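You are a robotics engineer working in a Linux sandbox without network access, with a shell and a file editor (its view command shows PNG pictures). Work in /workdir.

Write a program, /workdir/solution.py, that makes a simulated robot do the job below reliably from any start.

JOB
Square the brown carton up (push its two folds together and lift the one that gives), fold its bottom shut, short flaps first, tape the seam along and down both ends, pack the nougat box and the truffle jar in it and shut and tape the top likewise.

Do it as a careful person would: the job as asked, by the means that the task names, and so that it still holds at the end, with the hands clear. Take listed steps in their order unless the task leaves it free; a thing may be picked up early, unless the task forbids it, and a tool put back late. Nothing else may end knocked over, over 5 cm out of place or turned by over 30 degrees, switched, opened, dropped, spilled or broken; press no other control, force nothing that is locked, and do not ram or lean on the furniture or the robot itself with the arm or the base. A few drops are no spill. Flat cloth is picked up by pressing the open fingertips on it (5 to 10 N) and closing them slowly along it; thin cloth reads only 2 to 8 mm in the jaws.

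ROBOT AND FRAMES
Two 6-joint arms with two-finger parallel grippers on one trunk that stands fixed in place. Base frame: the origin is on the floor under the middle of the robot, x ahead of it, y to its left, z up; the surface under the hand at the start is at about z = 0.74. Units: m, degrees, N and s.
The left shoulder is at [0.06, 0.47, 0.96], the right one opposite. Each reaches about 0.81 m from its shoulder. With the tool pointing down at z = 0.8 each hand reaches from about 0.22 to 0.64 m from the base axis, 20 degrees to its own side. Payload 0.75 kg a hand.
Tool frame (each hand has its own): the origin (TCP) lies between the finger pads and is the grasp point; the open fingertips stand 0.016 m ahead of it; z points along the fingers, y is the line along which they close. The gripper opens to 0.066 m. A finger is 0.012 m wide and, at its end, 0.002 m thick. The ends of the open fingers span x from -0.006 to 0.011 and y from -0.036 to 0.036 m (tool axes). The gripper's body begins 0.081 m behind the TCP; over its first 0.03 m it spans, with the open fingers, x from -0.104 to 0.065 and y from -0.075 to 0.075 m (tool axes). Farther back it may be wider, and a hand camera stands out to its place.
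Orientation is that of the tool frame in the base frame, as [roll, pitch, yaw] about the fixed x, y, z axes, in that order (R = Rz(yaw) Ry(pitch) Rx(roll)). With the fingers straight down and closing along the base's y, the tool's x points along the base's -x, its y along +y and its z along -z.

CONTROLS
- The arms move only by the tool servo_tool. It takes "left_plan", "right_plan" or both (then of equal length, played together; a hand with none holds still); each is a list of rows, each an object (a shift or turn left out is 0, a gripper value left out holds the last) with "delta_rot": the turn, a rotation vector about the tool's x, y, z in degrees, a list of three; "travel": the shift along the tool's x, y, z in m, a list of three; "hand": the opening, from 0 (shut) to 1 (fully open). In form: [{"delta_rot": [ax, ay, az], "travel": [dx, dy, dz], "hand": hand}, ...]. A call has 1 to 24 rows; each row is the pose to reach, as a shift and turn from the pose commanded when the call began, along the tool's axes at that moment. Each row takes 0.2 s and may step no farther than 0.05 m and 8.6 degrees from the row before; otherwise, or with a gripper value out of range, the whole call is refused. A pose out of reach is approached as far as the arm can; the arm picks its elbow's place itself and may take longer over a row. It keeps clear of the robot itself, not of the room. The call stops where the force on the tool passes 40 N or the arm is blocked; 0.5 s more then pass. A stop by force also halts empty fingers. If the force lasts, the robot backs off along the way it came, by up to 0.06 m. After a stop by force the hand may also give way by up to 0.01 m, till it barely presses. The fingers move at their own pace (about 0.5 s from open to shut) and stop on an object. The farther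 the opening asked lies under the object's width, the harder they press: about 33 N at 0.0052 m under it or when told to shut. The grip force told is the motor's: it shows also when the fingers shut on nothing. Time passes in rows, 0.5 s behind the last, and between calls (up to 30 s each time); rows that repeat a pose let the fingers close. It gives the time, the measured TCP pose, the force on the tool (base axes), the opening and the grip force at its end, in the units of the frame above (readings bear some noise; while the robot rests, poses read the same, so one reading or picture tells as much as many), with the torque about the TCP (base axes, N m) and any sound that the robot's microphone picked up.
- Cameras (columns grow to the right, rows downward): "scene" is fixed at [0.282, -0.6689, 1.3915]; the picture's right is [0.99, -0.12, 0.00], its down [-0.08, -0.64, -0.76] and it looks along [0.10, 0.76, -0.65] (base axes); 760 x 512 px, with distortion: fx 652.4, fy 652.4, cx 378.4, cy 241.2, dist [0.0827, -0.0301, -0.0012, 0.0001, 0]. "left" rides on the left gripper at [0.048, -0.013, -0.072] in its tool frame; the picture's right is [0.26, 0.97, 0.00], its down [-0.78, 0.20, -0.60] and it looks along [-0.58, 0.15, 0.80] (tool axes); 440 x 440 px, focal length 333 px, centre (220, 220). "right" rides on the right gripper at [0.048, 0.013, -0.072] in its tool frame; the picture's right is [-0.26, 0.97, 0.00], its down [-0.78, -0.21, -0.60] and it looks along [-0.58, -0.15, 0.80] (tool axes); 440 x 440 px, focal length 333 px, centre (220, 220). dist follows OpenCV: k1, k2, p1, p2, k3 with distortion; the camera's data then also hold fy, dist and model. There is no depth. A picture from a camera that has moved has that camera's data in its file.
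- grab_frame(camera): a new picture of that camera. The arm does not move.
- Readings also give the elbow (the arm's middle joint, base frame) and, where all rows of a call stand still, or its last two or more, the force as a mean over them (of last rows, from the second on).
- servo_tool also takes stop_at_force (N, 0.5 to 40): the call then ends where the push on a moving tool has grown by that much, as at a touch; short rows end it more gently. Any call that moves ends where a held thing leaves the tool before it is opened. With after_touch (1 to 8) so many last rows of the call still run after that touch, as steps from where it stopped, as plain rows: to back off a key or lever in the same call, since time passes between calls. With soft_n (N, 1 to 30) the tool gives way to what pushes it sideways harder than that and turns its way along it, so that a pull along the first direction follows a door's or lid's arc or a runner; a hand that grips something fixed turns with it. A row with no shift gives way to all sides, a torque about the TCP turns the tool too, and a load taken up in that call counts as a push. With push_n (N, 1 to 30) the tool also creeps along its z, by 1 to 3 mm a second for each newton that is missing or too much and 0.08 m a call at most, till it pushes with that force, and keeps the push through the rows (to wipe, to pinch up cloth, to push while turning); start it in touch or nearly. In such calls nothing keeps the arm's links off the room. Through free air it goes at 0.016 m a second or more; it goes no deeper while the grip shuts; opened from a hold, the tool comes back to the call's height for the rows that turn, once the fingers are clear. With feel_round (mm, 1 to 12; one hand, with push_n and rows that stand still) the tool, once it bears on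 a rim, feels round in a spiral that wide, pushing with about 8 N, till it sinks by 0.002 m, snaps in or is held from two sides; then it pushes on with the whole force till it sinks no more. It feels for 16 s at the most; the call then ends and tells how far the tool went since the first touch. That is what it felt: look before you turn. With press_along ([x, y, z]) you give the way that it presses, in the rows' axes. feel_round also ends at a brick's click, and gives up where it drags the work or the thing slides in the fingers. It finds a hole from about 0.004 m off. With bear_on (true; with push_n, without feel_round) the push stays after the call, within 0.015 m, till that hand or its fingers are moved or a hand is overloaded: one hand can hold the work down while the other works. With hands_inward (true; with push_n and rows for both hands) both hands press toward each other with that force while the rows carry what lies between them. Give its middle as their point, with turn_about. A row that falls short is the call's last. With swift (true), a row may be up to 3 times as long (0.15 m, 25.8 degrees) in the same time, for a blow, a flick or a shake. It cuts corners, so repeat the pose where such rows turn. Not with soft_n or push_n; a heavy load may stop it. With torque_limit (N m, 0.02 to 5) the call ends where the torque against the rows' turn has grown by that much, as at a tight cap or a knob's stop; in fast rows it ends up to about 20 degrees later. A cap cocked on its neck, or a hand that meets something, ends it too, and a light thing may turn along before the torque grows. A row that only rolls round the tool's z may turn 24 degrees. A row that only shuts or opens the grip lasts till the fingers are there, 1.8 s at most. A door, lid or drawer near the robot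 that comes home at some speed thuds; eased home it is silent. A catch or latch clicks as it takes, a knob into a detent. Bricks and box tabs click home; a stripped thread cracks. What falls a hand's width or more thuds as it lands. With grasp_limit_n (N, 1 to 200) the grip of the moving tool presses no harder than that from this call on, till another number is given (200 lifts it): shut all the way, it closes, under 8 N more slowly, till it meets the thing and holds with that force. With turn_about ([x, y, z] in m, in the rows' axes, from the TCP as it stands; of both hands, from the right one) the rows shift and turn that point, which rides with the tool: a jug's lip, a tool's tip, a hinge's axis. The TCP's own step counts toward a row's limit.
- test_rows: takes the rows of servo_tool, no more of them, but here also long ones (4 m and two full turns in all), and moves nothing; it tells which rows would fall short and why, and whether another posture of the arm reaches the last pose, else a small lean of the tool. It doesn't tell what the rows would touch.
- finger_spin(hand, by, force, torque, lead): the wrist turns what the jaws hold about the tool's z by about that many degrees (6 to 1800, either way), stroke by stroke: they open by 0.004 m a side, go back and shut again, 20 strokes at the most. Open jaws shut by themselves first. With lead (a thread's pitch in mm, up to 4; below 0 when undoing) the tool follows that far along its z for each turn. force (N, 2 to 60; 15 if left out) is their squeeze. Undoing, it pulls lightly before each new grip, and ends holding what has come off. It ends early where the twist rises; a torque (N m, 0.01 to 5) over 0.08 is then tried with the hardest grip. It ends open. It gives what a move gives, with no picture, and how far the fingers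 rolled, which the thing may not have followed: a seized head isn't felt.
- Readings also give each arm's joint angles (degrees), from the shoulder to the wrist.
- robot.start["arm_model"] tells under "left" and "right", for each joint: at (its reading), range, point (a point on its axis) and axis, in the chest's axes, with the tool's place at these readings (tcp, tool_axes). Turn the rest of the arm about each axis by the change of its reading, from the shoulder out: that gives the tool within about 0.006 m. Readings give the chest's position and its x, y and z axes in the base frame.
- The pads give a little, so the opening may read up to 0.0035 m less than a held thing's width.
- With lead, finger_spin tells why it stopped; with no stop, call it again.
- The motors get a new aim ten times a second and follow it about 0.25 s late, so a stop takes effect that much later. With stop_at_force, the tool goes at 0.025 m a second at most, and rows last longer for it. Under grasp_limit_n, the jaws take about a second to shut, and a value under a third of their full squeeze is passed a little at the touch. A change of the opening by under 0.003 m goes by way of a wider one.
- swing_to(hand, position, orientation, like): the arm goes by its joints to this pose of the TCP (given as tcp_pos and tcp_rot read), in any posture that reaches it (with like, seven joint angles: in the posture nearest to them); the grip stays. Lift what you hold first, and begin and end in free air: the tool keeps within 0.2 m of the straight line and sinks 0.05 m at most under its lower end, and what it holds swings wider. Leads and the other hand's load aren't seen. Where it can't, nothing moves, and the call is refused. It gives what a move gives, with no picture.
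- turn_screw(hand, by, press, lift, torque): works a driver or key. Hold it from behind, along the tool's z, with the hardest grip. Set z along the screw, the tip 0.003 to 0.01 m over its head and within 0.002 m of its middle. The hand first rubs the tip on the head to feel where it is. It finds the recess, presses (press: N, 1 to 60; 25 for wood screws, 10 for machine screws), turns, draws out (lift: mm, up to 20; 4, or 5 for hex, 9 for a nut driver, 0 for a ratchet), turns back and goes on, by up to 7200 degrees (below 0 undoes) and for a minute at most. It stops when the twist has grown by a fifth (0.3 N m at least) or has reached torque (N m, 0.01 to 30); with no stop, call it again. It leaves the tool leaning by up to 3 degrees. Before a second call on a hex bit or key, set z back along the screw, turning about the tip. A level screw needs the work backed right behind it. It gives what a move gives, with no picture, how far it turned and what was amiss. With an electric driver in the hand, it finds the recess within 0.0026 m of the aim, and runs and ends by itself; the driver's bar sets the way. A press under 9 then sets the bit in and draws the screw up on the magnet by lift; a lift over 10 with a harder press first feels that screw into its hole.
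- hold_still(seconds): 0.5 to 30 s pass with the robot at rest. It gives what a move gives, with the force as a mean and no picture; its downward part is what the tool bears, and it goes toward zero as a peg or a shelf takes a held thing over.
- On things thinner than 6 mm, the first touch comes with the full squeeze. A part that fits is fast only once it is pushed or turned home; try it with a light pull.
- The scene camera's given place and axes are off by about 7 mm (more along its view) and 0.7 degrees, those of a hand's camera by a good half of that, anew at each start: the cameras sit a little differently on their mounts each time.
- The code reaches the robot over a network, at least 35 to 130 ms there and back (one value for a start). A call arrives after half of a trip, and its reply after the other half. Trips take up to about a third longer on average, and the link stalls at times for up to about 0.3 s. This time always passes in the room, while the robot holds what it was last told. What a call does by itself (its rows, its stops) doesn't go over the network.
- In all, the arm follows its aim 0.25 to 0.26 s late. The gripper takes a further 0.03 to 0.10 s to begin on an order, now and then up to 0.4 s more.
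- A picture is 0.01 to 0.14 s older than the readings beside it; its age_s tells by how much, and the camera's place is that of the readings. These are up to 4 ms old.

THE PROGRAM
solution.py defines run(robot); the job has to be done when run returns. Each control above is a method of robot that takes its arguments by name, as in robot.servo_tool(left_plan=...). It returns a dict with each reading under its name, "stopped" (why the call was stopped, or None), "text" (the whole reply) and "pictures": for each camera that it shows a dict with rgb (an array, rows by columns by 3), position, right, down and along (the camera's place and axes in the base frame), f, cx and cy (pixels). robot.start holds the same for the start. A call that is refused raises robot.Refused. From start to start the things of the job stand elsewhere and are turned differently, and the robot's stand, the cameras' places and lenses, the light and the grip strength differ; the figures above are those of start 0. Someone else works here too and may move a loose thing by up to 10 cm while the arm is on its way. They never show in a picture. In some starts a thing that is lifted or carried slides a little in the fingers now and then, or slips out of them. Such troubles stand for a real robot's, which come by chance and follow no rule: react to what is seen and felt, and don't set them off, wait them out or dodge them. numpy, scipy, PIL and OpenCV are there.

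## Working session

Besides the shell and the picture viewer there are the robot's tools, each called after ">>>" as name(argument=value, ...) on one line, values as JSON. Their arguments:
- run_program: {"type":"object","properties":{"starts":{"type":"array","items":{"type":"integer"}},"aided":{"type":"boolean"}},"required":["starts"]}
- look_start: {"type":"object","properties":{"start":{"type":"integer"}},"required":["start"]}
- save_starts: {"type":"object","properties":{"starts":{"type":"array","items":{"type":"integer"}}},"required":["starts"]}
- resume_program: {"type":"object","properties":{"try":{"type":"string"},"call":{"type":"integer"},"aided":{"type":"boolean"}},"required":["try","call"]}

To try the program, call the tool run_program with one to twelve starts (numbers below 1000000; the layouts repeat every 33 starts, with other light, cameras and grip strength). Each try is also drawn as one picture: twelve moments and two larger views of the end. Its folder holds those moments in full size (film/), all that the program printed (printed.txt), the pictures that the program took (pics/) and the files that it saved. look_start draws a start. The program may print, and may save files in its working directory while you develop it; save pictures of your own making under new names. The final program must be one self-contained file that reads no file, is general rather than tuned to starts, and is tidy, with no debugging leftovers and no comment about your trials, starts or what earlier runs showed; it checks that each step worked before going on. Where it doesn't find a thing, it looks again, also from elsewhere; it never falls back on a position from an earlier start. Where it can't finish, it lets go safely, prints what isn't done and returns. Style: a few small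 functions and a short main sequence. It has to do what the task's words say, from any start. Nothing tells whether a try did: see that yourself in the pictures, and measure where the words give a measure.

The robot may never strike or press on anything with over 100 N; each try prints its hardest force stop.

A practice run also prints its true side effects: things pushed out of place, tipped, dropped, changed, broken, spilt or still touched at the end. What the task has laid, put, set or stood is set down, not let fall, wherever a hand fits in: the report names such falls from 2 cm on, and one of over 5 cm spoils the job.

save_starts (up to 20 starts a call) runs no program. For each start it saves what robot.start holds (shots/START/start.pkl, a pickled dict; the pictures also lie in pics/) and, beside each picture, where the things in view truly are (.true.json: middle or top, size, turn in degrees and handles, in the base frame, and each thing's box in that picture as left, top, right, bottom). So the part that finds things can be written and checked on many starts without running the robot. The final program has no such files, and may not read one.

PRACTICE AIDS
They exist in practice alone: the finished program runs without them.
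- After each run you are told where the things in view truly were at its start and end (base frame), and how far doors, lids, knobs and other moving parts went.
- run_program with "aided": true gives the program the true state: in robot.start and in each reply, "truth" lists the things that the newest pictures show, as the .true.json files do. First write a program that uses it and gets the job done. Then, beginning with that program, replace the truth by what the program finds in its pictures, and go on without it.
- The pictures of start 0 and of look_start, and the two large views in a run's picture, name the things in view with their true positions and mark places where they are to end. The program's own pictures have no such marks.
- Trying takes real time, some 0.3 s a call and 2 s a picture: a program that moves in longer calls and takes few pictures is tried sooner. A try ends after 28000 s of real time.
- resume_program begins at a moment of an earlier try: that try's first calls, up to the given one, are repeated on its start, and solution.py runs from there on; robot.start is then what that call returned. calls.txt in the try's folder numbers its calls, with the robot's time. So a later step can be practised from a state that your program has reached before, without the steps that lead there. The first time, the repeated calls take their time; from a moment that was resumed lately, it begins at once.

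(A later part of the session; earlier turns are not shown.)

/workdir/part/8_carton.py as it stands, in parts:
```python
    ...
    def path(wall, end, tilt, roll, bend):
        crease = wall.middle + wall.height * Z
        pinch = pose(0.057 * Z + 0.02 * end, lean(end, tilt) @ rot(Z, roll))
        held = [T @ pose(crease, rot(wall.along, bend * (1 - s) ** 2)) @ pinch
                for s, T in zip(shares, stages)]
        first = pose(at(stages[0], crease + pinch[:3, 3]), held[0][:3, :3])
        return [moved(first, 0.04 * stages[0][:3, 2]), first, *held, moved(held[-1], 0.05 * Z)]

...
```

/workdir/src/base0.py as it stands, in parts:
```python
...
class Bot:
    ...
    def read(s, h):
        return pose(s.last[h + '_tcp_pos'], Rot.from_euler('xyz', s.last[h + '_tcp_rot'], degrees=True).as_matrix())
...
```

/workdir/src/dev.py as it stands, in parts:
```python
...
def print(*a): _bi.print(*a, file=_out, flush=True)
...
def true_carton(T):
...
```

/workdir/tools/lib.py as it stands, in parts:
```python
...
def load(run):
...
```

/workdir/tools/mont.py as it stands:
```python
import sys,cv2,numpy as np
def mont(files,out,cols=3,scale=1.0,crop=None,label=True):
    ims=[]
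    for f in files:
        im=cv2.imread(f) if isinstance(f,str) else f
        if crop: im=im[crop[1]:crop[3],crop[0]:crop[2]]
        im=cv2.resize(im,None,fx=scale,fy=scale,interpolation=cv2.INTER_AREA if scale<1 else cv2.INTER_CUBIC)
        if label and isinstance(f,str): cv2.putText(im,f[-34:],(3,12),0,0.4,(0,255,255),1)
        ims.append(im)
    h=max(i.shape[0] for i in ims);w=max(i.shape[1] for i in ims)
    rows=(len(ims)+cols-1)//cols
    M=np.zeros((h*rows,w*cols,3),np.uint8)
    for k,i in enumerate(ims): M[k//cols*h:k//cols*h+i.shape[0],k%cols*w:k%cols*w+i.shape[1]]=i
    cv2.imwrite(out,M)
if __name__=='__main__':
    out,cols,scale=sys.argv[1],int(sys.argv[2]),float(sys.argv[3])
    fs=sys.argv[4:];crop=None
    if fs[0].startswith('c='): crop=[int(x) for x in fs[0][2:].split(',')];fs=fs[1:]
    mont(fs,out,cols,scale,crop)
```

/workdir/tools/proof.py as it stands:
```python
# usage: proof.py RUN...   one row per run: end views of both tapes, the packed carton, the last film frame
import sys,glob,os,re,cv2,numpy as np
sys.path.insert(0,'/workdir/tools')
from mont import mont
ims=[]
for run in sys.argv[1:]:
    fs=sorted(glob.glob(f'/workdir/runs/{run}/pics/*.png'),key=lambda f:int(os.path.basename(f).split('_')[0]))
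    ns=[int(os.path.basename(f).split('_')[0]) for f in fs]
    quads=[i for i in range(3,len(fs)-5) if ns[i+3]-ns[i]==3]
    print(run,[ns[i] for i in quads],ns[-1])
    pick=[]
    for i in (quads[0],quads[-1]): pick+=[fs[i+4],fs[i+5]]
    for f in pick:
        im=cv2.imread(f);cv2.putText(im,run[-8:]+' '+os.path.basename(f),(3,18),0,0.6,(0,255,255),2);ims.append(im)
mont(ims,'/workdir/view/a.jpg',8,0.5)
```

View /workdir/view/a.jpg

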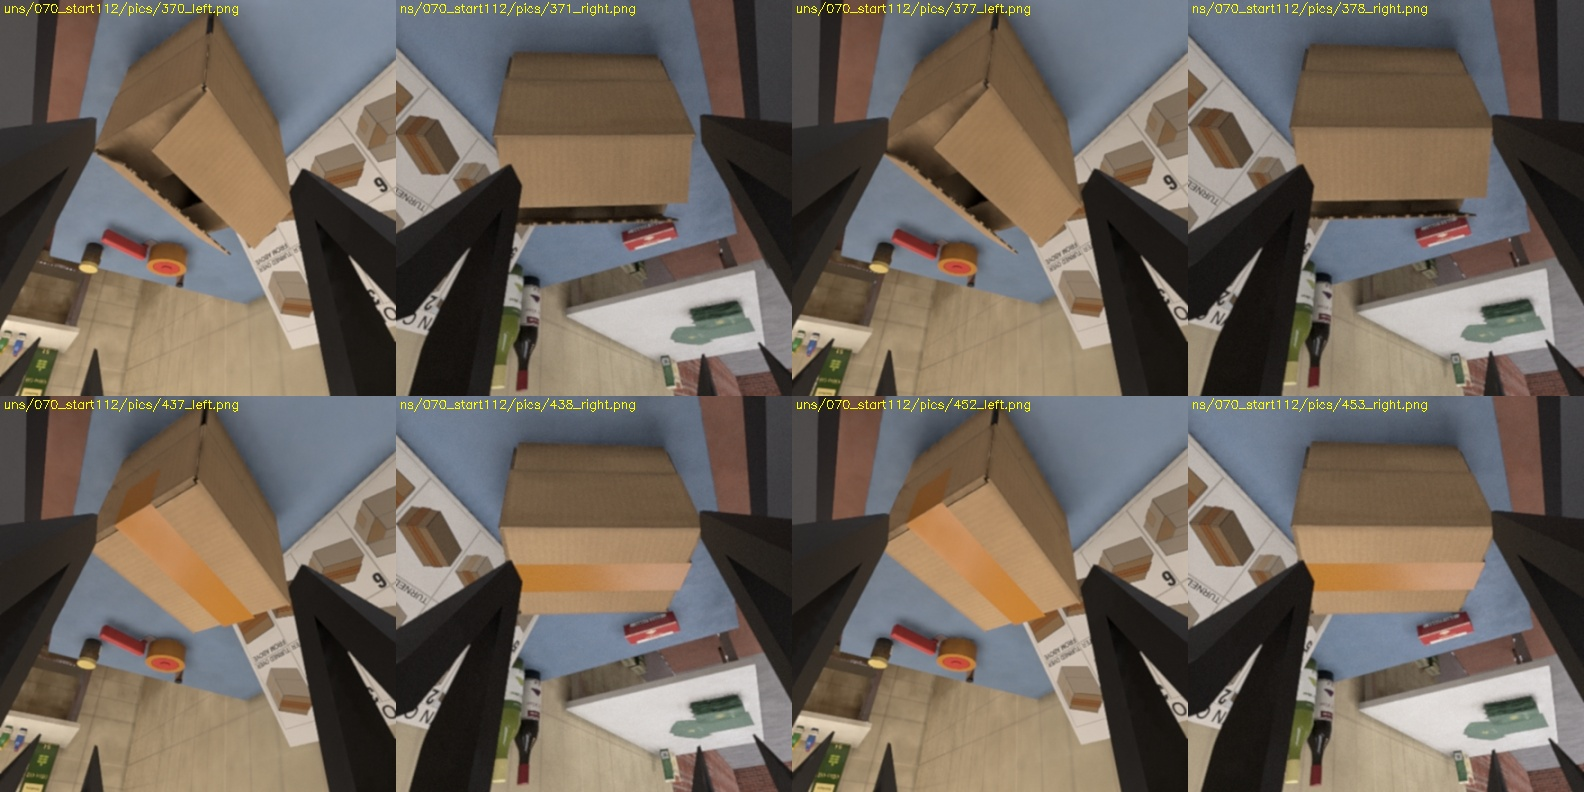

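```bash
cd /workdir; ls runs/070_start100/pics | grep png | tail -72 | tr '\n' ' '; cat part/5_motion.py
```

```text
371_right.png 390_left.png 391_right.png 396_left.png 397_right.png 401_right.png 407_right.png 412_right.png 417_left.png 428_left.png 447_right.png 458_left.png 459_right.png 461_left.png 462_right.png 465_left.png 470_right.png 478_left.png 479_right.png 486_left.png 487_right.png 507_left.png 508_right.png 514_left.png 515_right.png 520_left.png 521_right.png 536_left.png 537_right.png 542_left.png 543_right.png 547_left.png 552_left.png 566_left.png 572_left.png 573_right.png 577_right.png 584_right.png 598_left.png 599_right.png 603_right.png 610_right.png 626_right.png 632_left.png 633_right.png 639_left.png 640_right.png 659_left.png 660_right.png 665_left.png 666_right.png 672_left.png 673_right.png 691_left.png 692_right.png 697_left.png 698_right.png 703_right.png 708_right.png 713_right.png 719_left.png 729_left.png 749_right.png 759_left.png 760_right.png 762_left.png 763_right.png 766_left.png 774_right.png 781_right.png 786_right.png 795_right.png 

# ---------------------------------------------------------------- motion

class Rig:
    """Both arms, their cameras and what is known of the table."""

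    def __init__(self, robot):
        self.robot, self.heard = robot, ""
        self.arms = self.left, self.right = Arm("left", 1), Arm("right", -1)
        self.dice = np.random.default_rng(0)
        self.things = {}  # shape: last known state, of all that no hand holds
        self.furniture = [block(pose(0), [0.5, 0, TABLE - 0.5], [1, 1, 0.5]),
                          block(pose(0), [0, 0, 0.5], [0.195, 1, 0.335])]
        self.furniture += [block(pose(arm.shoulder), 0, [0.07, 0.07, 0.15]) for arm in self.arms]
        self.overview = []  # the first pictures of the table
        self.site = None  # where the carton is worked on
        self.gun_home = self.gun_rest = None  # where the tape gun lay; where it lies between uses
        self.note(robot.start)
        self.relax()

    def note(self, reply):
        for arm in self.arms:
            R = Rotation.from_euler("xyz", reply[f"{arm.name}_tcp_rot"], degrees=True).as_matrix()
            arm.read = pose(reply[f"{arm.name}_tcp_pos"], R)
            arm.gap = reply[f"{arm.name}_finger_gap"]
            arm.posture = reply[f"{arm.name}_joint angles"]
        self.heard += str(reply.get("heard", ""))

    def relax(self):
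        """Command both hands to stay where they are, without any push; untwist a flipped wrist."""
        for arm in self.arms:
            arm.lead, arm.lag = arm.joints(arm.tool()), np.zeros(6)
            arm.aim = arm.aim_for(arm.tool(), 0 * Z)
            angles = Rotation.from_matrix(arm.aim[:3, :3]).as_euler("xyz", degrees=True)
            if arm.posture[5] < -5:
                arm.posture = np.insert(arm.joints(arm.aim), 2, 0).tolist()
            self.note(self.robot.swing_to(hand=arm.name, position=arm.aim[:3, 3].tolist(),
                                          orientation=angles.tolist(), like=arm.posture))

    def move(self, paths, speed=0.1):
        """Lead arms in step through their waypoints: poses, or pairs of a pose and a push."""
        rows = {arm: [] for arm in paths}
        for stage in zip(*paths.values()):
            legs = {arm: (arm.goal, arm.push, *(way if isinstance(way, tuple) else (way, 0 * Z)))
                    for arm, way in zip(paths, stage)}
            count = 1 + int(max(max(*apart(A, B) / [0.2 * speed, 6], np.linalg.norm(b - a) / 3)
                                for A, a, B, b in legs.values()))
            for arm, (A, a, B, b) in legs.items():
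                rows[arm] += [arm.aim_for(blend(A, B, share), a + share * (b - a))
                              for share in np.linspace(0, 1, count + 1)[1:]]
        while any(rows.values()):
            self.send({arm: aims[:24] for arm, aims in rows.items()})
            rows = {arm: aims[24:] for arm, aims in rows.items()}

    def sweep(self, ways, *stages, speed=0.05):
        """Move through the waypoints that a function gives as its arguments pass these stages."""
        for first, last in zip(stages, stages[1:]):
            points = [ways(*values) for values in np.linspace(first, last, 7)[1:]]
            self.move({arm: [point[arm] for point in points] for arm in points[0]}, speed)

    def send(self, rows):
        plans = {}
        for arm, aims in rows.items():
            plans[f"{arm.name}_plan"] = [
                {"travel": step[:3, 3].tolist(), "delta_rot": turn_of(step).tolist(),
                 "hand": arm.opening / OPEN} for step in np.linalg.inv(arm.aim) @ aims]
            arm.aim = aims[-1]
        reply = self.robot.servo_tool(**plans)
        self.note(reply)
        trouble = reply["stopped"] or "out of reach" in reply["text"] and "a move fell short"
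        for arm in self.arms:
            if arm.held and arm.gap < 0.005:
                shape, state, grip = arm.held
                arm.hold(None)
                self.things[shape] = np.r_[(arm.tool() @ np.linalg.inv(grip))[:2, 3], state[2:]]
                trouble = f"the {shape.name} slipped out of the fingers"
        if trouble:
            self.relax()
            raise Trouble(trouble)

    def grip(self, arms, opening):
        for arm in arms:
            arm.opening = opening
        self.send({arm: [arm.aim] for arm in arms})

    def wait(self, seconds=0.5):
        self.note(self.robot.hold_still(seconds=seconds))

    def look(self, arms):
        self.wait()
        pictures = [self.robot.grab_frame(camera=arm.name)["pictures"][arm.name] for arm in arms]
        for arm, picture in zip(arms, pictures):
            if arm.table_colour is None:
                first = self.robot.start["pictures"][arm.name]
                arm.table_colour = table_colour([first["rgb"], picture["rgb"]])
        return [View(arm, picture) for arm, picture in zip(arms, pictures)]

    def other(self, arm):
        return self.right if arm is self.left else self.left

    def parts(self, but=None):
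        return [part for shape, state in self.things.items() if shape != but
                for part in shape.parts(state)]

    def room(self, arm, poses):
        """For each pose, how far each of the arm's balls stays from all that is around it."""
        other = self.other(arm)
        own, others = np.vstack([arm.balls(T) for T in poses]), other.balls(other.goal)
        to_other = np.linalg.norm(own[:, None, :3] - others[:, :3], axis=2) - others[:, 3]
        gaps = np.minimum(to_other.min(1), distances(own[:, :3], self.furniture + self.parts()))
        return (gaps - own[:, 3]).reshape(len(poses), -1)

    def travel(self, arm, goal):
        """Bring a hand to a pose through free air; its way is bowed at random until it is clear."""
        first, last = arm.joints(arm.goal), arm.joints(goal)
        shares = np.linspace(0, 1, 7 + 2 * int(np.abs(last - first).max() / 5))[:, None]
        at_first, at_last = self.room(arm, [arm.goal, goal]) - 0.003
        needed = np.minimum(at_first + 0.1 * shares, at_last + 0.1 * (1 - shares)).clip(max=0.03)
        least_play = min(0, arm.play(first), arm.play(last)) - 0.1
        best_bow, least_fault = np.zeros(6), np.inf
        for stray in np.linspace(0, 40, 400):
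            bow = self.dice.uniform(0.7, 1.1) * best_bow + self.dice.normal(0, stray ** 0.75, 6)
            q = first + shares * (last - first + 4 * (1 - shares) * bow)
            path = [arm.chain(angles)[0] for angles in q]
            lack = np.r_[(needed - self.room(arm, path)).max(1), (least_play - arm.play(q)) / 200]
            if lack.max() <= stray / 3000:
                return self.move({arm: path[2::2]}, 0.18)
            if lack.clip(0).sum() < least_fault:
                best_bow, least_fault = bow, lack.clip(0).sum()
        raise Trouble(f"the {arm.name} hand finds no free way")

    def choose(self, options):
        """Of pairs of an arm and a path, the one with most joint play and room at its ends."""
        def merit(option):
            arm, path = option[:2]
            room = self.room(arm, [path[0], path[-1]])[:, 2:].min()
            return min(arm.ease(path), 10 + 700 * room, 25)

        best = max(options, key=merit)
        if best[0].ease(best[1]) < 0:
            raise Trouble("the work is out of reach")
        return best
```

```bash
cd /workdir; sed -i 's/ns\[i+3\]-ns\[i\]==3/ns[i+3]-ns[i]==4/' tools/proof.py; python3 tools/proof.py $(cd runs; ls -d 070_* | grep -v 112) && echo ok
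```

```text
070_start100 [458, 759] 795
070_start101 [741] 774
070_start102 [463, 738] 774
070_start103 [714] 749
070_start105 [437, 713] 747
070_start106 [742] 777
070_start107 [437, 715] 749
070_start108 [714] 747
070_start109 [740] 773
070_start110 [423, 732] 767
070_start130 [458] 802
ok
```

```bash
cd /workdir; sed -i 's/ns\[i+3\]-ns\[i\]==4/ns[i+3]-ns[i]<=5/' tools/proof.py; python3 tools/proof.py $(cd runs; ls -d 070_* | grep -v 112) && echo ok
```

```text
070_start100 [458, 759] 795
070_start101 [462, 741] 774
070_start102 [463, 738] 774
070_start103 [435, 714] 749
070_start105 [437, 713] 747
070_start106 [461, 742] 777
070_start107 [437, 715] 749
070_start108 [436, 714] 747
070_start109 [461, 740] 773
070_start110 [423, 732] 767
070_start130 [458, 767] 802
ok
```

View /workdir/view/a.jpg

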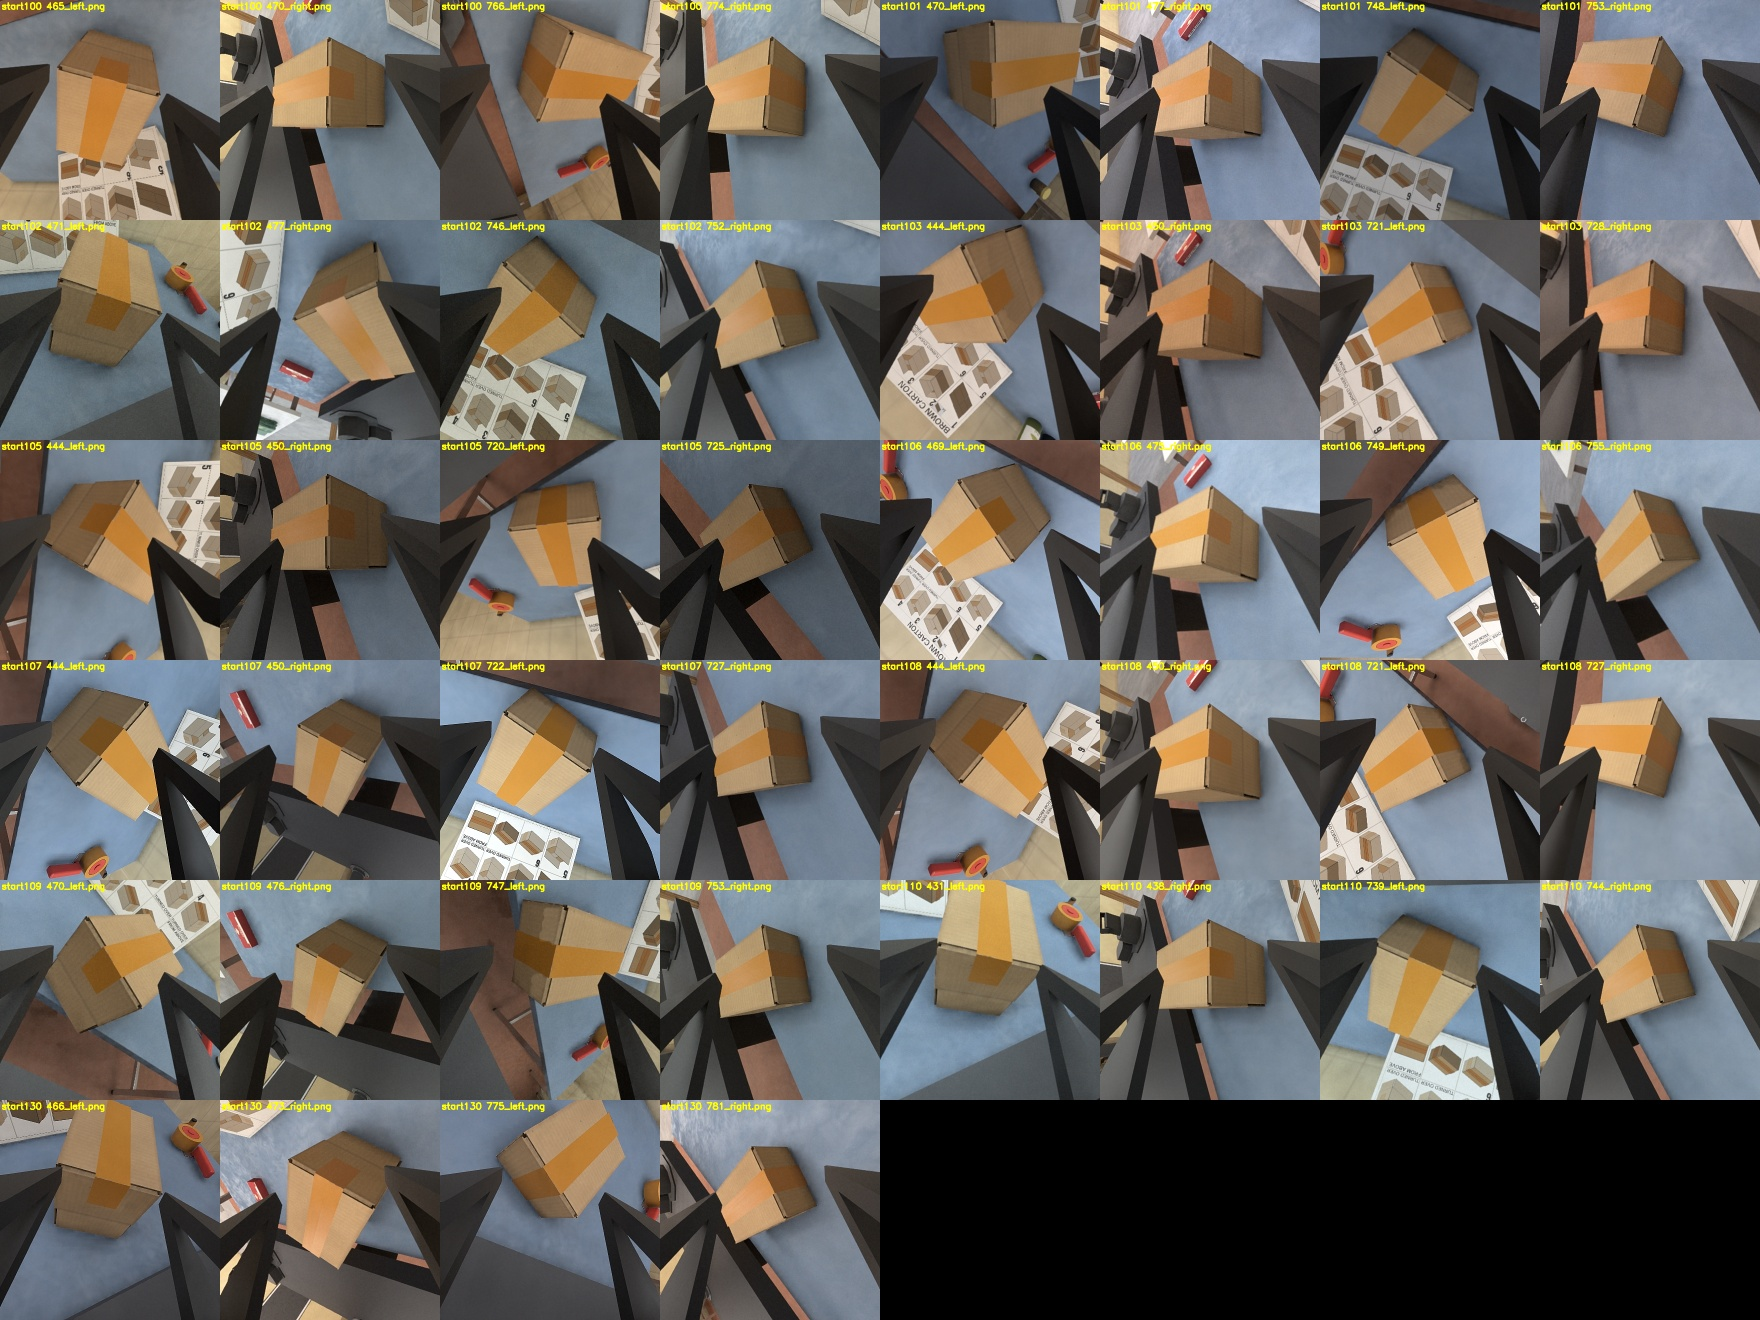

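```bash
cd /workdir; cat > tools/inside.py <<'EOF'
import sys,glob,os,re,cv2,numpy as np
sys.path.insert(0,'/workdir/tools')
from mont import mont
ims=[];back=[int(x) for x in sys.argv[1].split(',')]
for run in sys.argv[2:]:
    fs=sorted(glob.glob(f'/workdir/runs/{run}/pics/*.png'),key=lambda f:int(os.path.basename(f).split('_')[0]))
    ns=[int(os.path.basename(f).split('_')[0]) for f in fs]
    quads=[i for i in range(3,len(fs)-5) if ns[i+3]-ns[i]<=5]
    for f in [fs[quads[-1]-b] for b in back]:
        im=cv2.imread(f);cv2.putText(im,run[-8:]+' '+os.path.basename(f),(3,18),0,0.6,(0,255,255),2);ims.append(im)
mont(ims,'/workdir/view/a.jpg',6,0.6)
EOF
python3 tools/inside.py 21,20 $(cd runs; ls -d 070_* | grep -v 112) && echo ok; cat part/7_items.py
```

```text
ok


# ---------------------------------------------------------------- taking and setting down

# Where a thing is gripped, its width there, its weight, and balls that fill it.
Grip = namedtuple("Grip", "point width weight balls")
GRIPS = {NOUGAT: Grip(0.027 * Z, 0.05, 1.5, [[x, 0, 0.02, 0.028] for x in (0, -0.045, 0.045)]),
         JAR: Grip(0.056 * Z, 0.05, 1.5, [[0, 0, 0.03, 0.035]]),
         GUN: Grip(np.array([-0.19, 0.034, 0.029]), 0.022, 3,
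                   [[-0.11, 0.055, 0.029, 0.06], [-0.01, 0.01, 0.029, 0.03]])}


def arm_for(rig, shape):
    return rig.left if rig.things[shape][1] > 0 else rig.right


def close_on(rig, arm, shape, grip):
    """Grip a thing; the grip is the tool's pose in the thing's frame on the table."""
    rig.grip([arm], OPEN)
    rig.travel(arm, on_table(rig.things[shape], 0.06) @ grip)
    recheck(rig, shape, [arm])
    rig.move({arm: [on_table(rig.things[shape], height) @ grip for height in (0.04, 0)]}, 0.06)
    rig.grip([arm], 0)
    if abs(arm.gap - GRIPS[shape].width) > 0.006:
        raise Trouble(f"the fingers missed the {shape.name}")


def carry(arm, shape, origin, grip):
    balls = np.array(GRIPS[shape].balls)
    balls[:, :3] = at(np.linalg.inv(grip), balls[:, :3])
    arm.hold((shape, origin, grip), GRIPS[shape].weight, balls)


def lift(rig, arm, shape, grip, height):
    carry(arm, shape, rig.things.pop(shape), grip)
    rig.move({arm: [moved(arm.goal, height * Z)]}, 0.08)


def set_down(rig, arm, place, T, height=0.1):
    """Lower what the hand holds onto its place, where the tool has the pose T, and let go."""
    shape = arm.held[0]
    rig.travel(arm, moved(T, height * Z))
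    rig.move({arm: [moved(T, 0.01 * Z)]})
    arm.weight = 0
    rig.move({arm: [(T, -Z)]}, 0.03)
    let_go(rig, arm, shape, place, height)


def let_go(rig, arm, shape, place, height):
    arm.hold(None)
    rig.things[shape] = place
    rig.grip([arm], min(OPEN, GRIPS[shape].width + 0.011))
    rig.move({arm: [moved(arm.goal, height * Z)]})


def free_place(rig, arm, shape, turn):
    """The nearest place on bare table where a thing is out of the way of the work."""
    now = rig.things[shape]
    others, flat = rig.parts(but=shape), flat_parts(rig.things[FLAT])

    def merit(state):
        corners = [X + Y, X - Y, Y - X, -X - Y]
        points = np.vstack([at(part.frame, corners) for part in shape.parts(state)])
        points[:, 2] = TABLE
        around = np.vstack([points + 0.02 * d for d in (X, -X, Y, -Y)])
        bare = is_table(rig, around) | (distances(around, rig.parts()) < 0.05)
        grip = at(on_table(state), GRIPS[shape].point)
        margins = [np.abs(points[:, 1] - rig.site[1]).min() - 0.38, bare.mean() - 1,
                   distances(points, flat).min() - 0.1, distances(points, others).min() - 0.08,
                   0.51 - np.linalg.norm((grip - arm.shoulder)[:2]),
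                   grip[0] - (0.42 if shape == GUN else 0.31)]
        return min(margins) - 0.02 * np.linalg.norm(state[:2] - now[:2])

    grid = product(np.arange(0.24, 0.7, 0.03), arm.side * np.arange(0.33, 0.75, 0.03))
    return max([np.r_[spot, turn, now[3:]] for spot in grid] + [now] * (shape != GUN), key=merit)


def put_aside(rig, shape):
    arm = arm_for(rig, shape)
    state = watch(rig, shape, [arm])
    place = free_place(rig, arm, shape, 0)
    if place is not state:
        turns = range(0, 360, max(shape.period, 45))
        grips = [pose(GRIPS[shape].point, rot(Z, turn) @ lean(X, 0)) for turn in turns]
        _, _, first, last = rig.choose((arm, [on_table(state) @ a, on_table(place) @ b], a, b)
                                       for a, b in product(grips, grips))
        close_on(rig, arm, shape, first)
        lift(rig, arm, shape, first, 0.1)
        set_down(rig, arm, place, on_table(place) @ last)
        find(rig, shape, [arm])


def slide_gun(rig, place):
    arm, stages = rig.right, between([on_table(rig.things[GUN]), on_table(place)])
    grips = [pose(GRIPS[GUN].point, lean(-X, tilt) @ rot(Z, roll))
             for roll, tilt in product((0, 180), (10, 30, -10))]
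    _, path, grip = rig.choose((arm, [T @ grip for T in stages], grip) for grip in grips)
    close_on(rig, arm, GUN, grip)
    rig.move({arm: [(T, Z) for T in [arm.goal] + path[1:]] + path[-1:]}, 0.05)
    let_go(rig, arm, GUN, place, 0.1)
    if any(apart(on_table(watch(rig, GUN, [arm])), on_table(place)) > [0.03, 8]):
        raise Trouble("the tape gun did not come to its place")


def ready_gun(rig):
    state = watch(rig, GUN, [rig.right])
    if rig.gun_home is None:
        rig.gun_home = state
    rig.gun_rest = free_place(rig, rig.right, GUN, -20)
    slide_gun(rig, rig.gun_rest)


def tidy_up(rig):
    watch(rig, GUN, [rig.right])
    slide_gun(rig, rig.gun_home)
    for arm in rig.arms:
        rig.travel(arm, arm.home)


def put_in(rig, shape, carton):
    """Set a thing into the half of the carton that is farther from its hand."""
    arm = arm_for(rig, shape)
    state = watch(rig, shape, [arm])
    aside, turn, roll = (0.027, 180, 8) if shape == NOUGAT else (0.033, 90, 0)
    spot = at(on_table(carton), -arm.side * aside * Y)
    place = np.r_[spot[:2], carton[2] + arm.side * turn, 2 * BOARD]
    grips = [pose(GRIPS[shape].point, rot(Z, turn) @ lean(X, 12))
             for turn in range(0, 360, max(shape.period, 45))]
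    grip = rig.choose((arm, [on_table(state) @ grip], grip) for grip in grips)[2]
    close_on(rig, arm, shape, grip)
    lift(rig, arm, shape, grip, 0.12)
    rig.travel(rig.other(arm), rig.other(arm).home)
    grip = pose(GRIPS[shape].point, rot(X, arm.side * roll) @ lean(X, 12))
    set_down(rig, arm, place, on_table(place, 0.007 + 0.025 * sin(roll)) @ grip, 0.17)


def is_inside(state, carton):
    x, y, _ = rot(Z, -carton[2]) @ (state[:3] - carton[:3])
    return abs(x) < LENGTH / 2 and abs(y) < WIDTH / 2


def pack(rig, shape):
    carton = watch(rig, CARTON, rig.arms)
    if not is_inside(rig.things[shape], carton):
        put_in(rig, shape, carton)
    for arm in rig.arms[::-1 if shape == JAR else 1]:
        rig.travel(rig.other(arm), rig.other(arm).home)
        rig.travel(arm, arm.facing(on_table(carton)[:3, 3], lean(-arm.side * Y, -27), 0.37))
        state, score = locate(rig.look([arm]), shape, rig.things[shape])
        if score > 0.5 and is_inside(state, carton):
            rig.things[shape] = state
            return
    rig.things[shape] = rig.things[shape] * [1, 1, 1, 0]
    watch(rig, shape, rig.arms)
    raise Trouble(f"the {shape.name} is not in the carton")
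```

View /workdir/view/a.jpg

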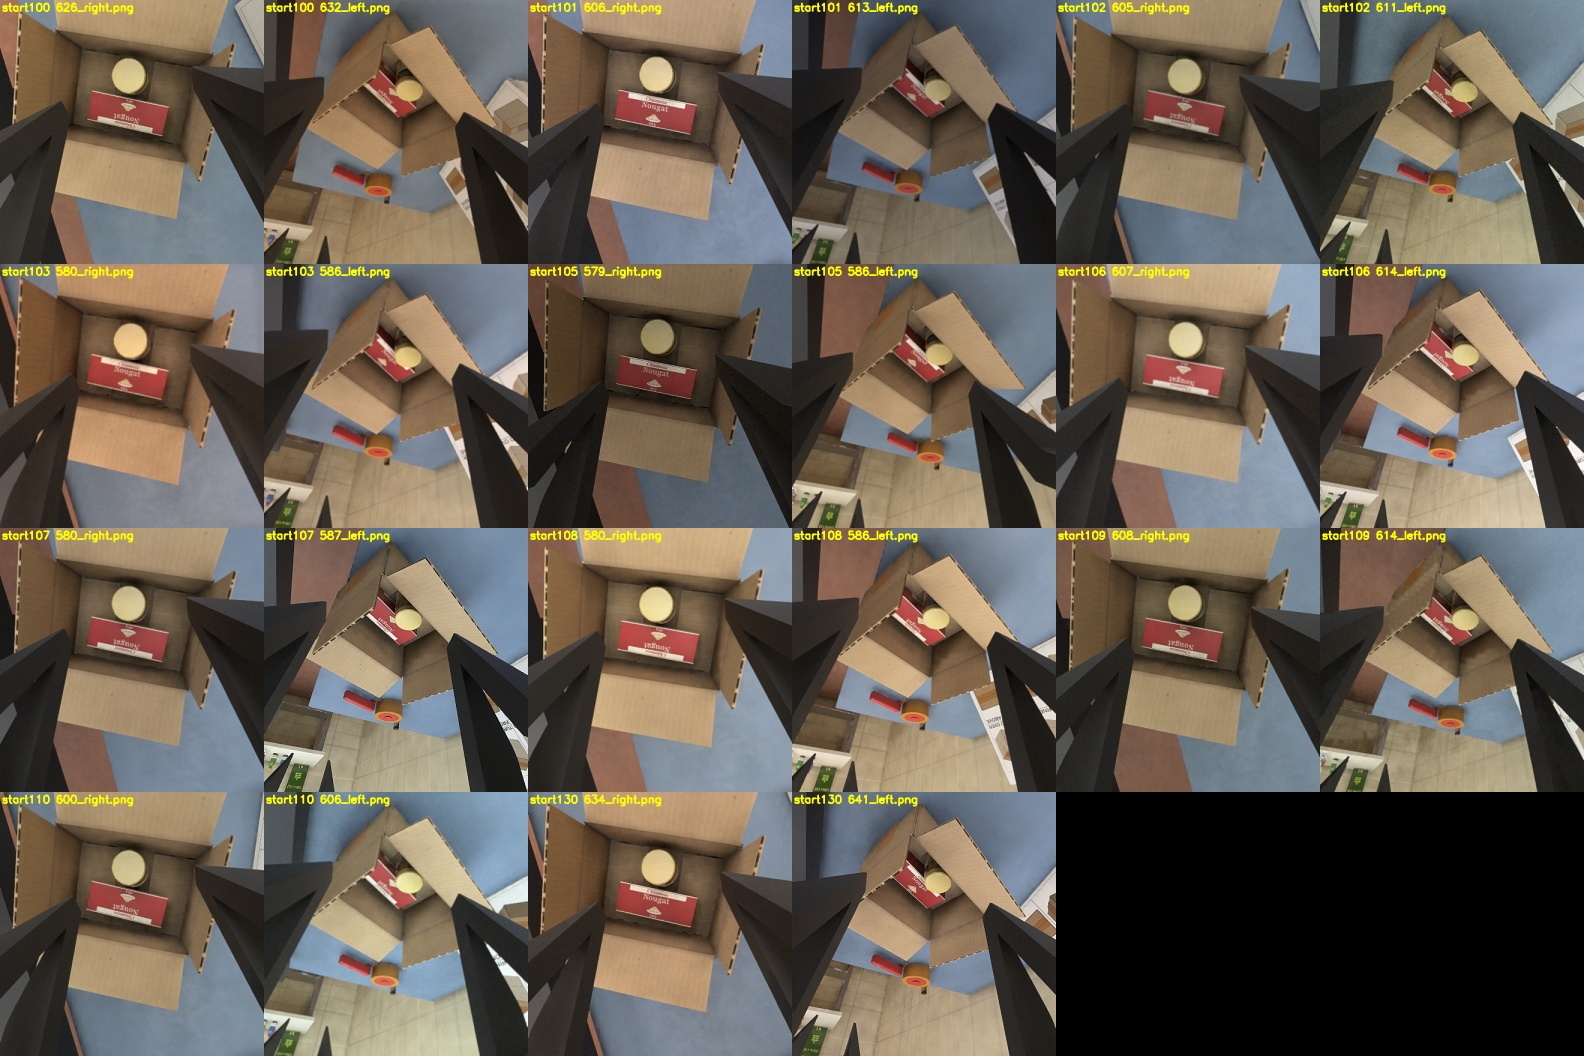

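```bash
cd /workdir; cat tools/lib.py tools/ck.py src/dev.py tools/mk.sh; ls runs | cut -c1-3 | uniq -c | tail -12
```

```text
import glob,pickle,time,sys,os
exec(''.join(open(f).read() for f in sorted(glob.glob('/workdir/part/*.py'))))
_d=open('/workdir/src/dev.py').read();exec(_d[_d.index('def _things'):_d.index('class Spy')])
np.set_printoptions(precision=3,suppress=True,linewidth=200)
sys.path.insert(0,'/workdir/tools');from mont import mont
SH={s.name:s for s in (FLAT,CARTON,NOUGAT,JAR,GUN)}
PAL=np.uint8([[200,120,60],[220,220,220],[150,190,190],[70,130,190],[90,60,150],[0,120,255],[0,255,255],[0,0,255],[0,200,0],[0,0,0]])
def load(run):
    run=glob.glob(f'/workdir/runs/*{run}')[0];L=pickle.load(open(run+'/log.pkl','rb'));G=[e for e in L if e['kind']=='grab_frame']
    P=sorted(glob.glob(run+'/pics/*.png'),key=lambda f:int(os.path.basename(f).split('_')[0]))[-len(G):]
    for e,f in zip(G,P): assert f.endswith(e['cam']+'.png'),(f,e['cam'],len(G),len(P));e['file']=f
    last=None
    for e in L:
        if 'left_tcp_pos' in e['rep']: last=e['rep']
        e['read']=last
    return L
def arm_of(e,h):
    a=Arm(h,1 if h=='left' else -1);d=e['arms'][h];r=e['read'];a.offsets,a.mount,a.goal,a.push,a.aim,a.contact=[d[k] for k in ('offsets','mount','goal','push','aim','contact')];a.held=d['held']
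    a.read=pose(r[h+'_tcp_pos'],Rotation.from_euler('xyz',r[h+'_tcp_rot'],degrees=True).as_matrix());a.gap=r[h+'_finger_gap'];return a
def view_of(L,e):
    a=arm_of(e,e['cam']);a.table_colour=L[-1]['arms'][a.name]['table'];return View(a,dict(rgb=cv2.imread(e['file'])[:,:,::-1].copy(),f=332.7,cx=220,cy=220))
def views_at(L,n,k): return [view_of(L,e) for e in [e for e in L if e['n']<=n and e['cam'] in ('left','right')][-k:]]
def draw(v,parts=None,classes=False):
    im=np.ascontiguousarray(PAL[v.colours] if classes else np.uint8(v.rgb[:,:,::-1]))
    if parts:
        for p in outline(v,parts)[2]:
            if np.abs(p).max()<1e4: cv2.circle(im,(int(round(p[0])),int(round(p[1]))),1,(0,255,0),-1)
    return im
# helpers: rebuild a Rig from a checkpoint, with a kinematic fake robot
_dd=open('/workdir/tools/dry.py').read();exec(_dd[:_dd.index('def where')]);where=lambda:''
exec(_d[_d.index('_SH = '):_d.index('_locate = ')])
def rig_at(run,i):
    run=glob.glob(f'/workdir/runs/*{run}')[0];c=_rich(pickle.load(open(f'{run}/ckpt{i}.pkl','rb')))
    r=Fake(pickle.load(open('/workdir/shots/0/start.pkl','rb')));rig=Rig(r);r.rig=rig;rig.__dict__.update(c['rig'])
    for a,d in zip(rig.arms,c['arms']): a.__dict__.update(d)
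    return rig


# ================================================================ DEV WRAPPER
import pickle as _pk, sys as _sys, glob as _glob, builtins as _bi, traceback as _tb, time as _time
np.set_printoptions(precision=3, suppress=True, linewidth=220)
_out = open('out.txt', 'w'); TRIES = DEV.get('tries', 2)
def print(*a): _bi.print(*a, file=_out, flush=True)
def _things(rep):
    t = rep.get('truth') or []
    return {x['name']: x for x in (t['things'] if isinstance(t, dict) else t)}
def true_carton(T):
    a = next((t['now'] if 'back' not in n else 180 - t['now'] for n, t in T.items() if 'wall' in n), None)
    if a is None: return None
    P = []; Q = []
    for w, W in zip(['front', 'right', 'back', 'left'], walls(a)):
        for name, key, p in ((f'brown carton {w} wall' if w != 'front' else 'brown carton', 'centre', W.middle), (f'brown carton {w} bottom flap', 'pivot', W.middle + W.height * Z), (f'brown carton {w} top flap', 'pivot', W.middle - W.height * Z)):
            if name in T: P.append(p); Q.append(T[name][key])
    if len(P) < 4: return None
    P = np.array(P); Q = np.array(Q); R = Rotation.align_vectors(Q - Q.mean(0), P - P.mean(0))[0].as_matrix()
    fl = [T.get(f'brown carton {w} {e} flap', {}).get('now', np.nan) for e in ('bottom', 'top') for w in ['front', 'right', 'back', 'left']]
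    return pose(Q.mean(0) - R @ P.mean(0), R), a, np.array(fl)
def _i(v, k=1): return '[' + ' '.join('?' if x != x else str(int(round(x * k))) for x in v) + ']'
def carton_text(T):
    c = true_carton(T)
    if not c: return 'C?'
    return f'C{_i(c[0][:3, 3], 1000)} h{heading(c[0][:3, 0]):.0f} up{np.degrees(np.arccos(np.clip(c[0][2, 2], -1, 1))):.0f} a{c[1]:.0f} B{_i(c[2][:4])} T{_i(c[2][4:])}'
class Spy:
    def __init__(s, robot): s.r = robot; s.start = robot.start; s.Refused = robot.Refused; s.n = 0; s.log = []; s.rig = None; s.truth = _things(robot.start); s.t = 0
    def __getattr__(s, name):
        def call(**kw):
            rep = getattr(s.r, name)(**kw); s.n += 1; s.truth = _things(rep); s.t = rep.get('t', s.t)
            f = _sys._getframe(1); st = []
            while f and f.f_code.co_name not in ('attempt', 'run'): st.append(f'{f.f_code.co_name}:{f.f_lineno}'); f = f.f_back
            e = dict(n=s.n, kind=name, stack=st[::-1], truth=s.truth, cam=kw.get('camera'), rep={k: v for k, v in rep.items() if k not in ('pictures', 'truth')})
            if s.rig: e['arms'] = {a.name: dict(goal=a.goal, push=a.push, aim=a.aim, offsets=a.offsets, mount=a.mount, contact=a.contact, table=a.table_colour, held=a.held and (a.held[0].name,) + tuple(a.held[1:])) for a in s.rig.arms}; e['things'] = {k.name: v.copy() for k, v in s.rig.things.items()}
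            s.log.append(e)
            if name == 'servo_tool' and (rep['stopped'] or (any(x.split(':')[0] in DEV.get('snap', ()) for x in st) and not any(x.split(':')[0] in ('travel', 'watch', 'find') for x in st))): s.grab_frame(camera='scene')
            return rep
        return call
_SH = {s.name: s for s in (FLAT, CARTON, NOUGAT, JAR, GUN)}
def _plain(v):
    if isinstance(v, Shape): return ('__shape', v.name)
    if isinstance(v, Part): return ('__part', tuple(v))
    if isinstance(v, View): return ('__view', {k: x for k, x in v.__dict__.items() if k not in ('arm', 'rgb')})
    if isinstance(v, dict): return {_plain(k): _plain(x) for k, x in v.items()}
    if isinstance(v, tuple) and hasattr(v, '_fields'): return ('__nt', (type(v).__name__, [_plain(x) for x in v]))
    if isinstance(v, (list, tuple)): return type(v)(_plain(x) for x in v)
    return v
def _rich(v):
    if isinstance(v, tuple) and len(v) == 2 and isinstance(v[0], str):
        if v[0] == '__shape': return _SH[v[1]]
        if v[0] == '__part': return Part(*v[1])
        if v[0] == '__nt': return globals()[v[1][0]](*_rich(v[1][1]))
        if v[0] == '__view': o = View.__new__(View); o.__dict__.update(v[1]); return o
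    if isinstance(v, dict): return {_rich(k): _rich(x) for k, x in v.items()}
    if isinstance(v, (list, tuple)): return type(v)(_rich(x) for x in v)
    return v
_locate = locate
def locate(views, shape, guess, *a):
    t0 = _time.process_time(); state, score = _locate(views, shape, guess, *a); T = _spy.truth; tr = ''
    _spy.log[-1].setdefault('fits', []).append((shape.name, np.array(guess), state, score, len(views)))
    if _sys._getframe(1).f_code.co_name == 'calibrate' and score > .9: return state, score
    if 'carton' in shape.name: tr = carton_text(T)
    for n, t in T.items():
        if shape.name in n and 'carton' not in n: tr = f"err {_i((at(on_table(state), [-.1425, .0515, 0] if 'gun' in n else [0, 0, 0]) - t['centre'])[:2], 1000)} yaw {t['yaw']} tilt {t['tilt']} z {t['centre'][2]}"
    print(f'#{_spy.n} {shape.name} {_i(state[:2], 1000)} {_i(state[2:])} s={score:.2f} ({_time.process_time() - t0:.0f}s) | {tr}')
    return state, score
_grip_seen = grip_seen; _agreement = agreement
def agreement(*a):
    global _last
    _last = _agreement(*a); return _last
def grip_seen(rig, eye, *a):
    try: s = _grip_seen(rig, eye, *a)
    except Trouble: print(f'#{_spy.n} GRIP {eye.name} failed {_last:.2f}'); raise
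    print(f'#{_spy.n} GRIP {eye.name} {_i(s[:3], 1000)} {_i(s[3:])} {_last:.2f}'); return s
def run(robot):
    global _spy
    spy = _spy = Spy(robot); first = 0
    if robot.start.get('t', 1) > 0:
        key = (robot.start['t'], robot.start['left_tcp_pos'], robot.start['right_tcp_pos'])
        cs = [(np.abs(np.hstack(_pk.load(open(f, 'rb'))) - np.hstack(key)).sum(), f) for f in sorted(_glob.glob('/workdir/runs/*/key*.pkl'))]
        d, f = min(cs); print('resume', f, d); c = _rich(_pk.load(open(f.replace('key', 'ckpt'), 'rb')))
        relax = Rig.relax; Rig.relax = lambda s: None; rig = Rig(spy); Rig.relax = relax
        rig.__dict__.update(c['rig']); spy.n = c['n']; first = DEV.get('first', c['i'])
        for a, d in zip(rig.arms, c['arms']): a.__dict__.update(d)
    else: rig = Rig(spy)
    spy.rig = rig
    try:
        for i, (name, *step) in list(enumerate(STEPS))[first:DEV.get('last', 99) + 1]:
            if not attempt(rig, name, *step): print('FAILED', name); break
            rig.wait(); r = spy.log[-1]['rep']
            _pk.dump((r['t'], r['left_tcp_pos'], r['right_tcp_pos']), open(f'key{i + 1}.pkl', 'wb'))
            _pk.dump(_plain(dict(i=i + 1, n=spy.n, rig={k: v for k, v in rig.__dict__.items() if k not in ('robot', 'arms', 'left', 'right')}, arms=[a.__dict__ for a in rig.arms])), open(f'ckpt{i + 1}.pkl', 'wb'))
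            print(f'DONE {i} {name} call={spy.n} t={spy.t:.0f} {carton_text(spy.truth)}')
            if i == 0: print('site', rig.site, 'back', rig.furniture[-1].frame[0, 3] - .205, [a.offsets.round(1) for a in rig.arms])
    except Exception: print('CRASH', _tb.format_exc()[-900:])
    finally:
        spy.grab_frame(camera='scene'); print('END', spy.n, carton_text(spy.truth)); _pk.dump(spy.log, open('log.pkl', 'wb'))
#!/bin/bash
# usage: mk.sh "dict(last=3,snap=['square'])"  |  mk.sh final
cd /workdir; cat part/*.py > solution.py
if [ "$1" != final ]; then echo "DEV = ${1:-dict()}" >> solution.py; cat src/dev.py >> solution.py; fi
python3 -m py_compile solution.py && wc -l solution.py; date +%T
      6 059
      1 060
      1 061
     12 062
      3 063
      4 064
      1 065
      1 066
     12 067
      1 068
     12 069
     12 070
```

```bash
cd /workdir; cat > tools/flapstat.py <<'EOF'
exec(open('/workdir/tools/lib.py').read())
from collections import defaultdict
S=defaultdict(list)
for run in sorted(glob.glob('/workdir/runs/0[56]*')):
    if not os.path.exists(run+'/log.pkl') or run.split('/')[-1]<'055': continue
    L=pickle.load(open(run+'/log.pkl','rb'))
    for e in L:
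        if 'fits' not in e or not e['truth']: continue
        name,guess,st,score,k=e['fits'][-1]
        if name!='carton' or st[3]!=0 or score<.8: continue
        c=true_carton(e['truth'])
        if not c: continue
        fl=c[2][:4] if c[0][2,2]>0 else c[2][4:]
        key='/'.join(s.split(':')[0] for s in e['stack'] if s.split(':')[0] not in('works','watch','find','look','<listcomp>','check_carton'))+(' top' if st[5] else ' bot')
        S[key].append(np.r_[np.sort(st[6::2]),np.sort(fl[::2]),np.sort(st[7::2]),np.sort(fl[1::2]),score,np.linalg.norm(st[:2]-c[0][:2,3])*1000,abs(st[4]-90)])
for k,v in S.items():
    v=np.array(v);print(f'{k:40s} n={len(v)} long est {np.nanmin(v[:,0]):.0f}..{np.nanmax(v[:,1]):.0f} (max>= {np.nanmin(v[:,1]):.0f}) true {np.nanmin(v[:,2]):.0f}..{np.nanmax(v[:,3]):.0f} | short est {np.nanmin(v[:,4]):.0f}..{np.nanmax(v[:,5]):.0f} true {np.nanmin(v[:,6]):.0f}..{np.nanmax(v[:,7]):.0f} | score>={v[:,8].min():.2f} pos<={v[:,9].max():.1f} skew<={v[:,10].max():.0f}')
EOF
OMP_NUM_THREADS=1 python3 tools/flapstat.py 2>&1 | grep -v Warn
```

```text
stand_up bot                             n=13 long est -2..3 (max>= 2) true 0..1 | short est -3..3 true -1..0 | score>=0.95 pos<=5.6 skew<=4
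fold_short_flaps bot                     n=51 long est -3..3 (max>= 0) true -1..2 | short est -2..83 true -1..1 | score>=0.95 pos<=11.2 skew<=40
fold_short_flaps/check_flaps bot         n=51 long est -3..93 (max>= -1) true -2..2 | short est -1..92 true -1..88 | score>=0.94 pos<=10.7 skew<=39
turn_for_taping/lead bot                 n=83 long est -4..97 (max>= -2) true -2..2 | short est 75..106 true 82..88 | score>=0.95 pos<=11.0 skew<=3
fold_long_flaps bot                      n=47 long est 48..48 (max>= 48) true -2..1 | short est 73..113 true 82..88 | score>=0.96 pos<=10.0 skew<=3
fold_long_flaps/check_flaps bot          n=47 long est 49..54 (max>= 50) true 50..52 | short est 81..114 true 87..88 | score>=0.97 pos<=10.6 skew<=2
tape bot                                 n=60 long est 51..100 (max>= 51) true 50..90 | short est 89..107 true 87..90 | score>=0.96 pos<=10.4 skew<=2
turn_over bot                            n=40 long est 82..110 (max>= 84) true 90..90 | short est 90..96 true 90..90 | score>=0.97 pos<=10.2 skew<=2
turn_over top                            n=40 long est -1..3 (max>= -0) true -0..1 | short est -1..2 true -0..0 | score>=0.97 pos<=10.5 skew<=2
spread_flaps top                         n=40 long est -62..-62 (max>= -62) true -0..1 | short est -1..2 true -0..0 | score>=0.97 pos<=10.6 skew<=1
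spread_flaps/check_flaps top             n=40 long est -65..-57 (max>= -63) true -66..-60 | short est -1..1 true -0..0 | score>=0.96 pos<=10.5 skew<=2
pack top                                 n=87 long est -65..-57 (max>= -62) true -66..-60 | short est -1..1 true -0..0 | score>=0.93 pos<=10.8 skew<=2
prep bot                                 n=1 long est 51..52 (max>= 52) true 51..51 | short est 96..103 true 87..87 | score>=0.98 pos<=2.6 skew<=0
first bot                                n=1 long est 89..96 (max>= 96) true 90..90 | short est 90..91 true 90..90 | score>=0.99 pos<=2.2 skew<=0
tape/check_tape bot                      n=48 long est 83..102 (max>= 84) true 90..90 | short est 90..95 true 90..90 | score>=0.97 pos<=10.0 skew<=2
fold_short_flaps top                     n=37 long est -65..-57 (max>= -62) true -65..-60 | short est 83..83 true -0..0 | score>=0.92 pos<=10.8 skew<=1
fold_short_flaps/check_flaps top         n=37 long est -65..-58 (max>= -62) true -65..-60 | short est 77..94 true 82..84 | score>=0.94 pos<=10.5 skew<=2
fold_long_flaps top                      n=37 long est 48..48 (max>= 48) true -65..-60 | short est 75..104 true 82..84 | score>=0.94 pos<=10.3 skew<=1
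fold_long_flaps/check_flaps top          n=37 long est 42..46 (max>= 43) true 42..45 | short est 35..108 true 86..87 | score>=0.97 pos<=11.0 skew<=1
tape top                                 n=44 long est 44..90 (max>= 44) true 42..90 | short est 35..90 true 86..90 | score>=0.97 pos<=11.2 skew<=1
tape/check_tape top                      n=39 long est 47..99 (max>= 48) true 45..90 | short est 89..94 true 87..90 | score>=0.97 pos<=10.8 skew<=1
stand_up/lead bot                        n=35 long est -3..3 (max>= 1) true 0..1 | short est -3..2 true -1..0 | score>=0.95 pos<=11.3 skew<=12
fold_short_flaps/true_up bot             n=1 long est -1..3 (max>= 3) true 1..1 | short est 83..83 true -1..0 | score>=0.97 pos<=3.6 skew<=0
```

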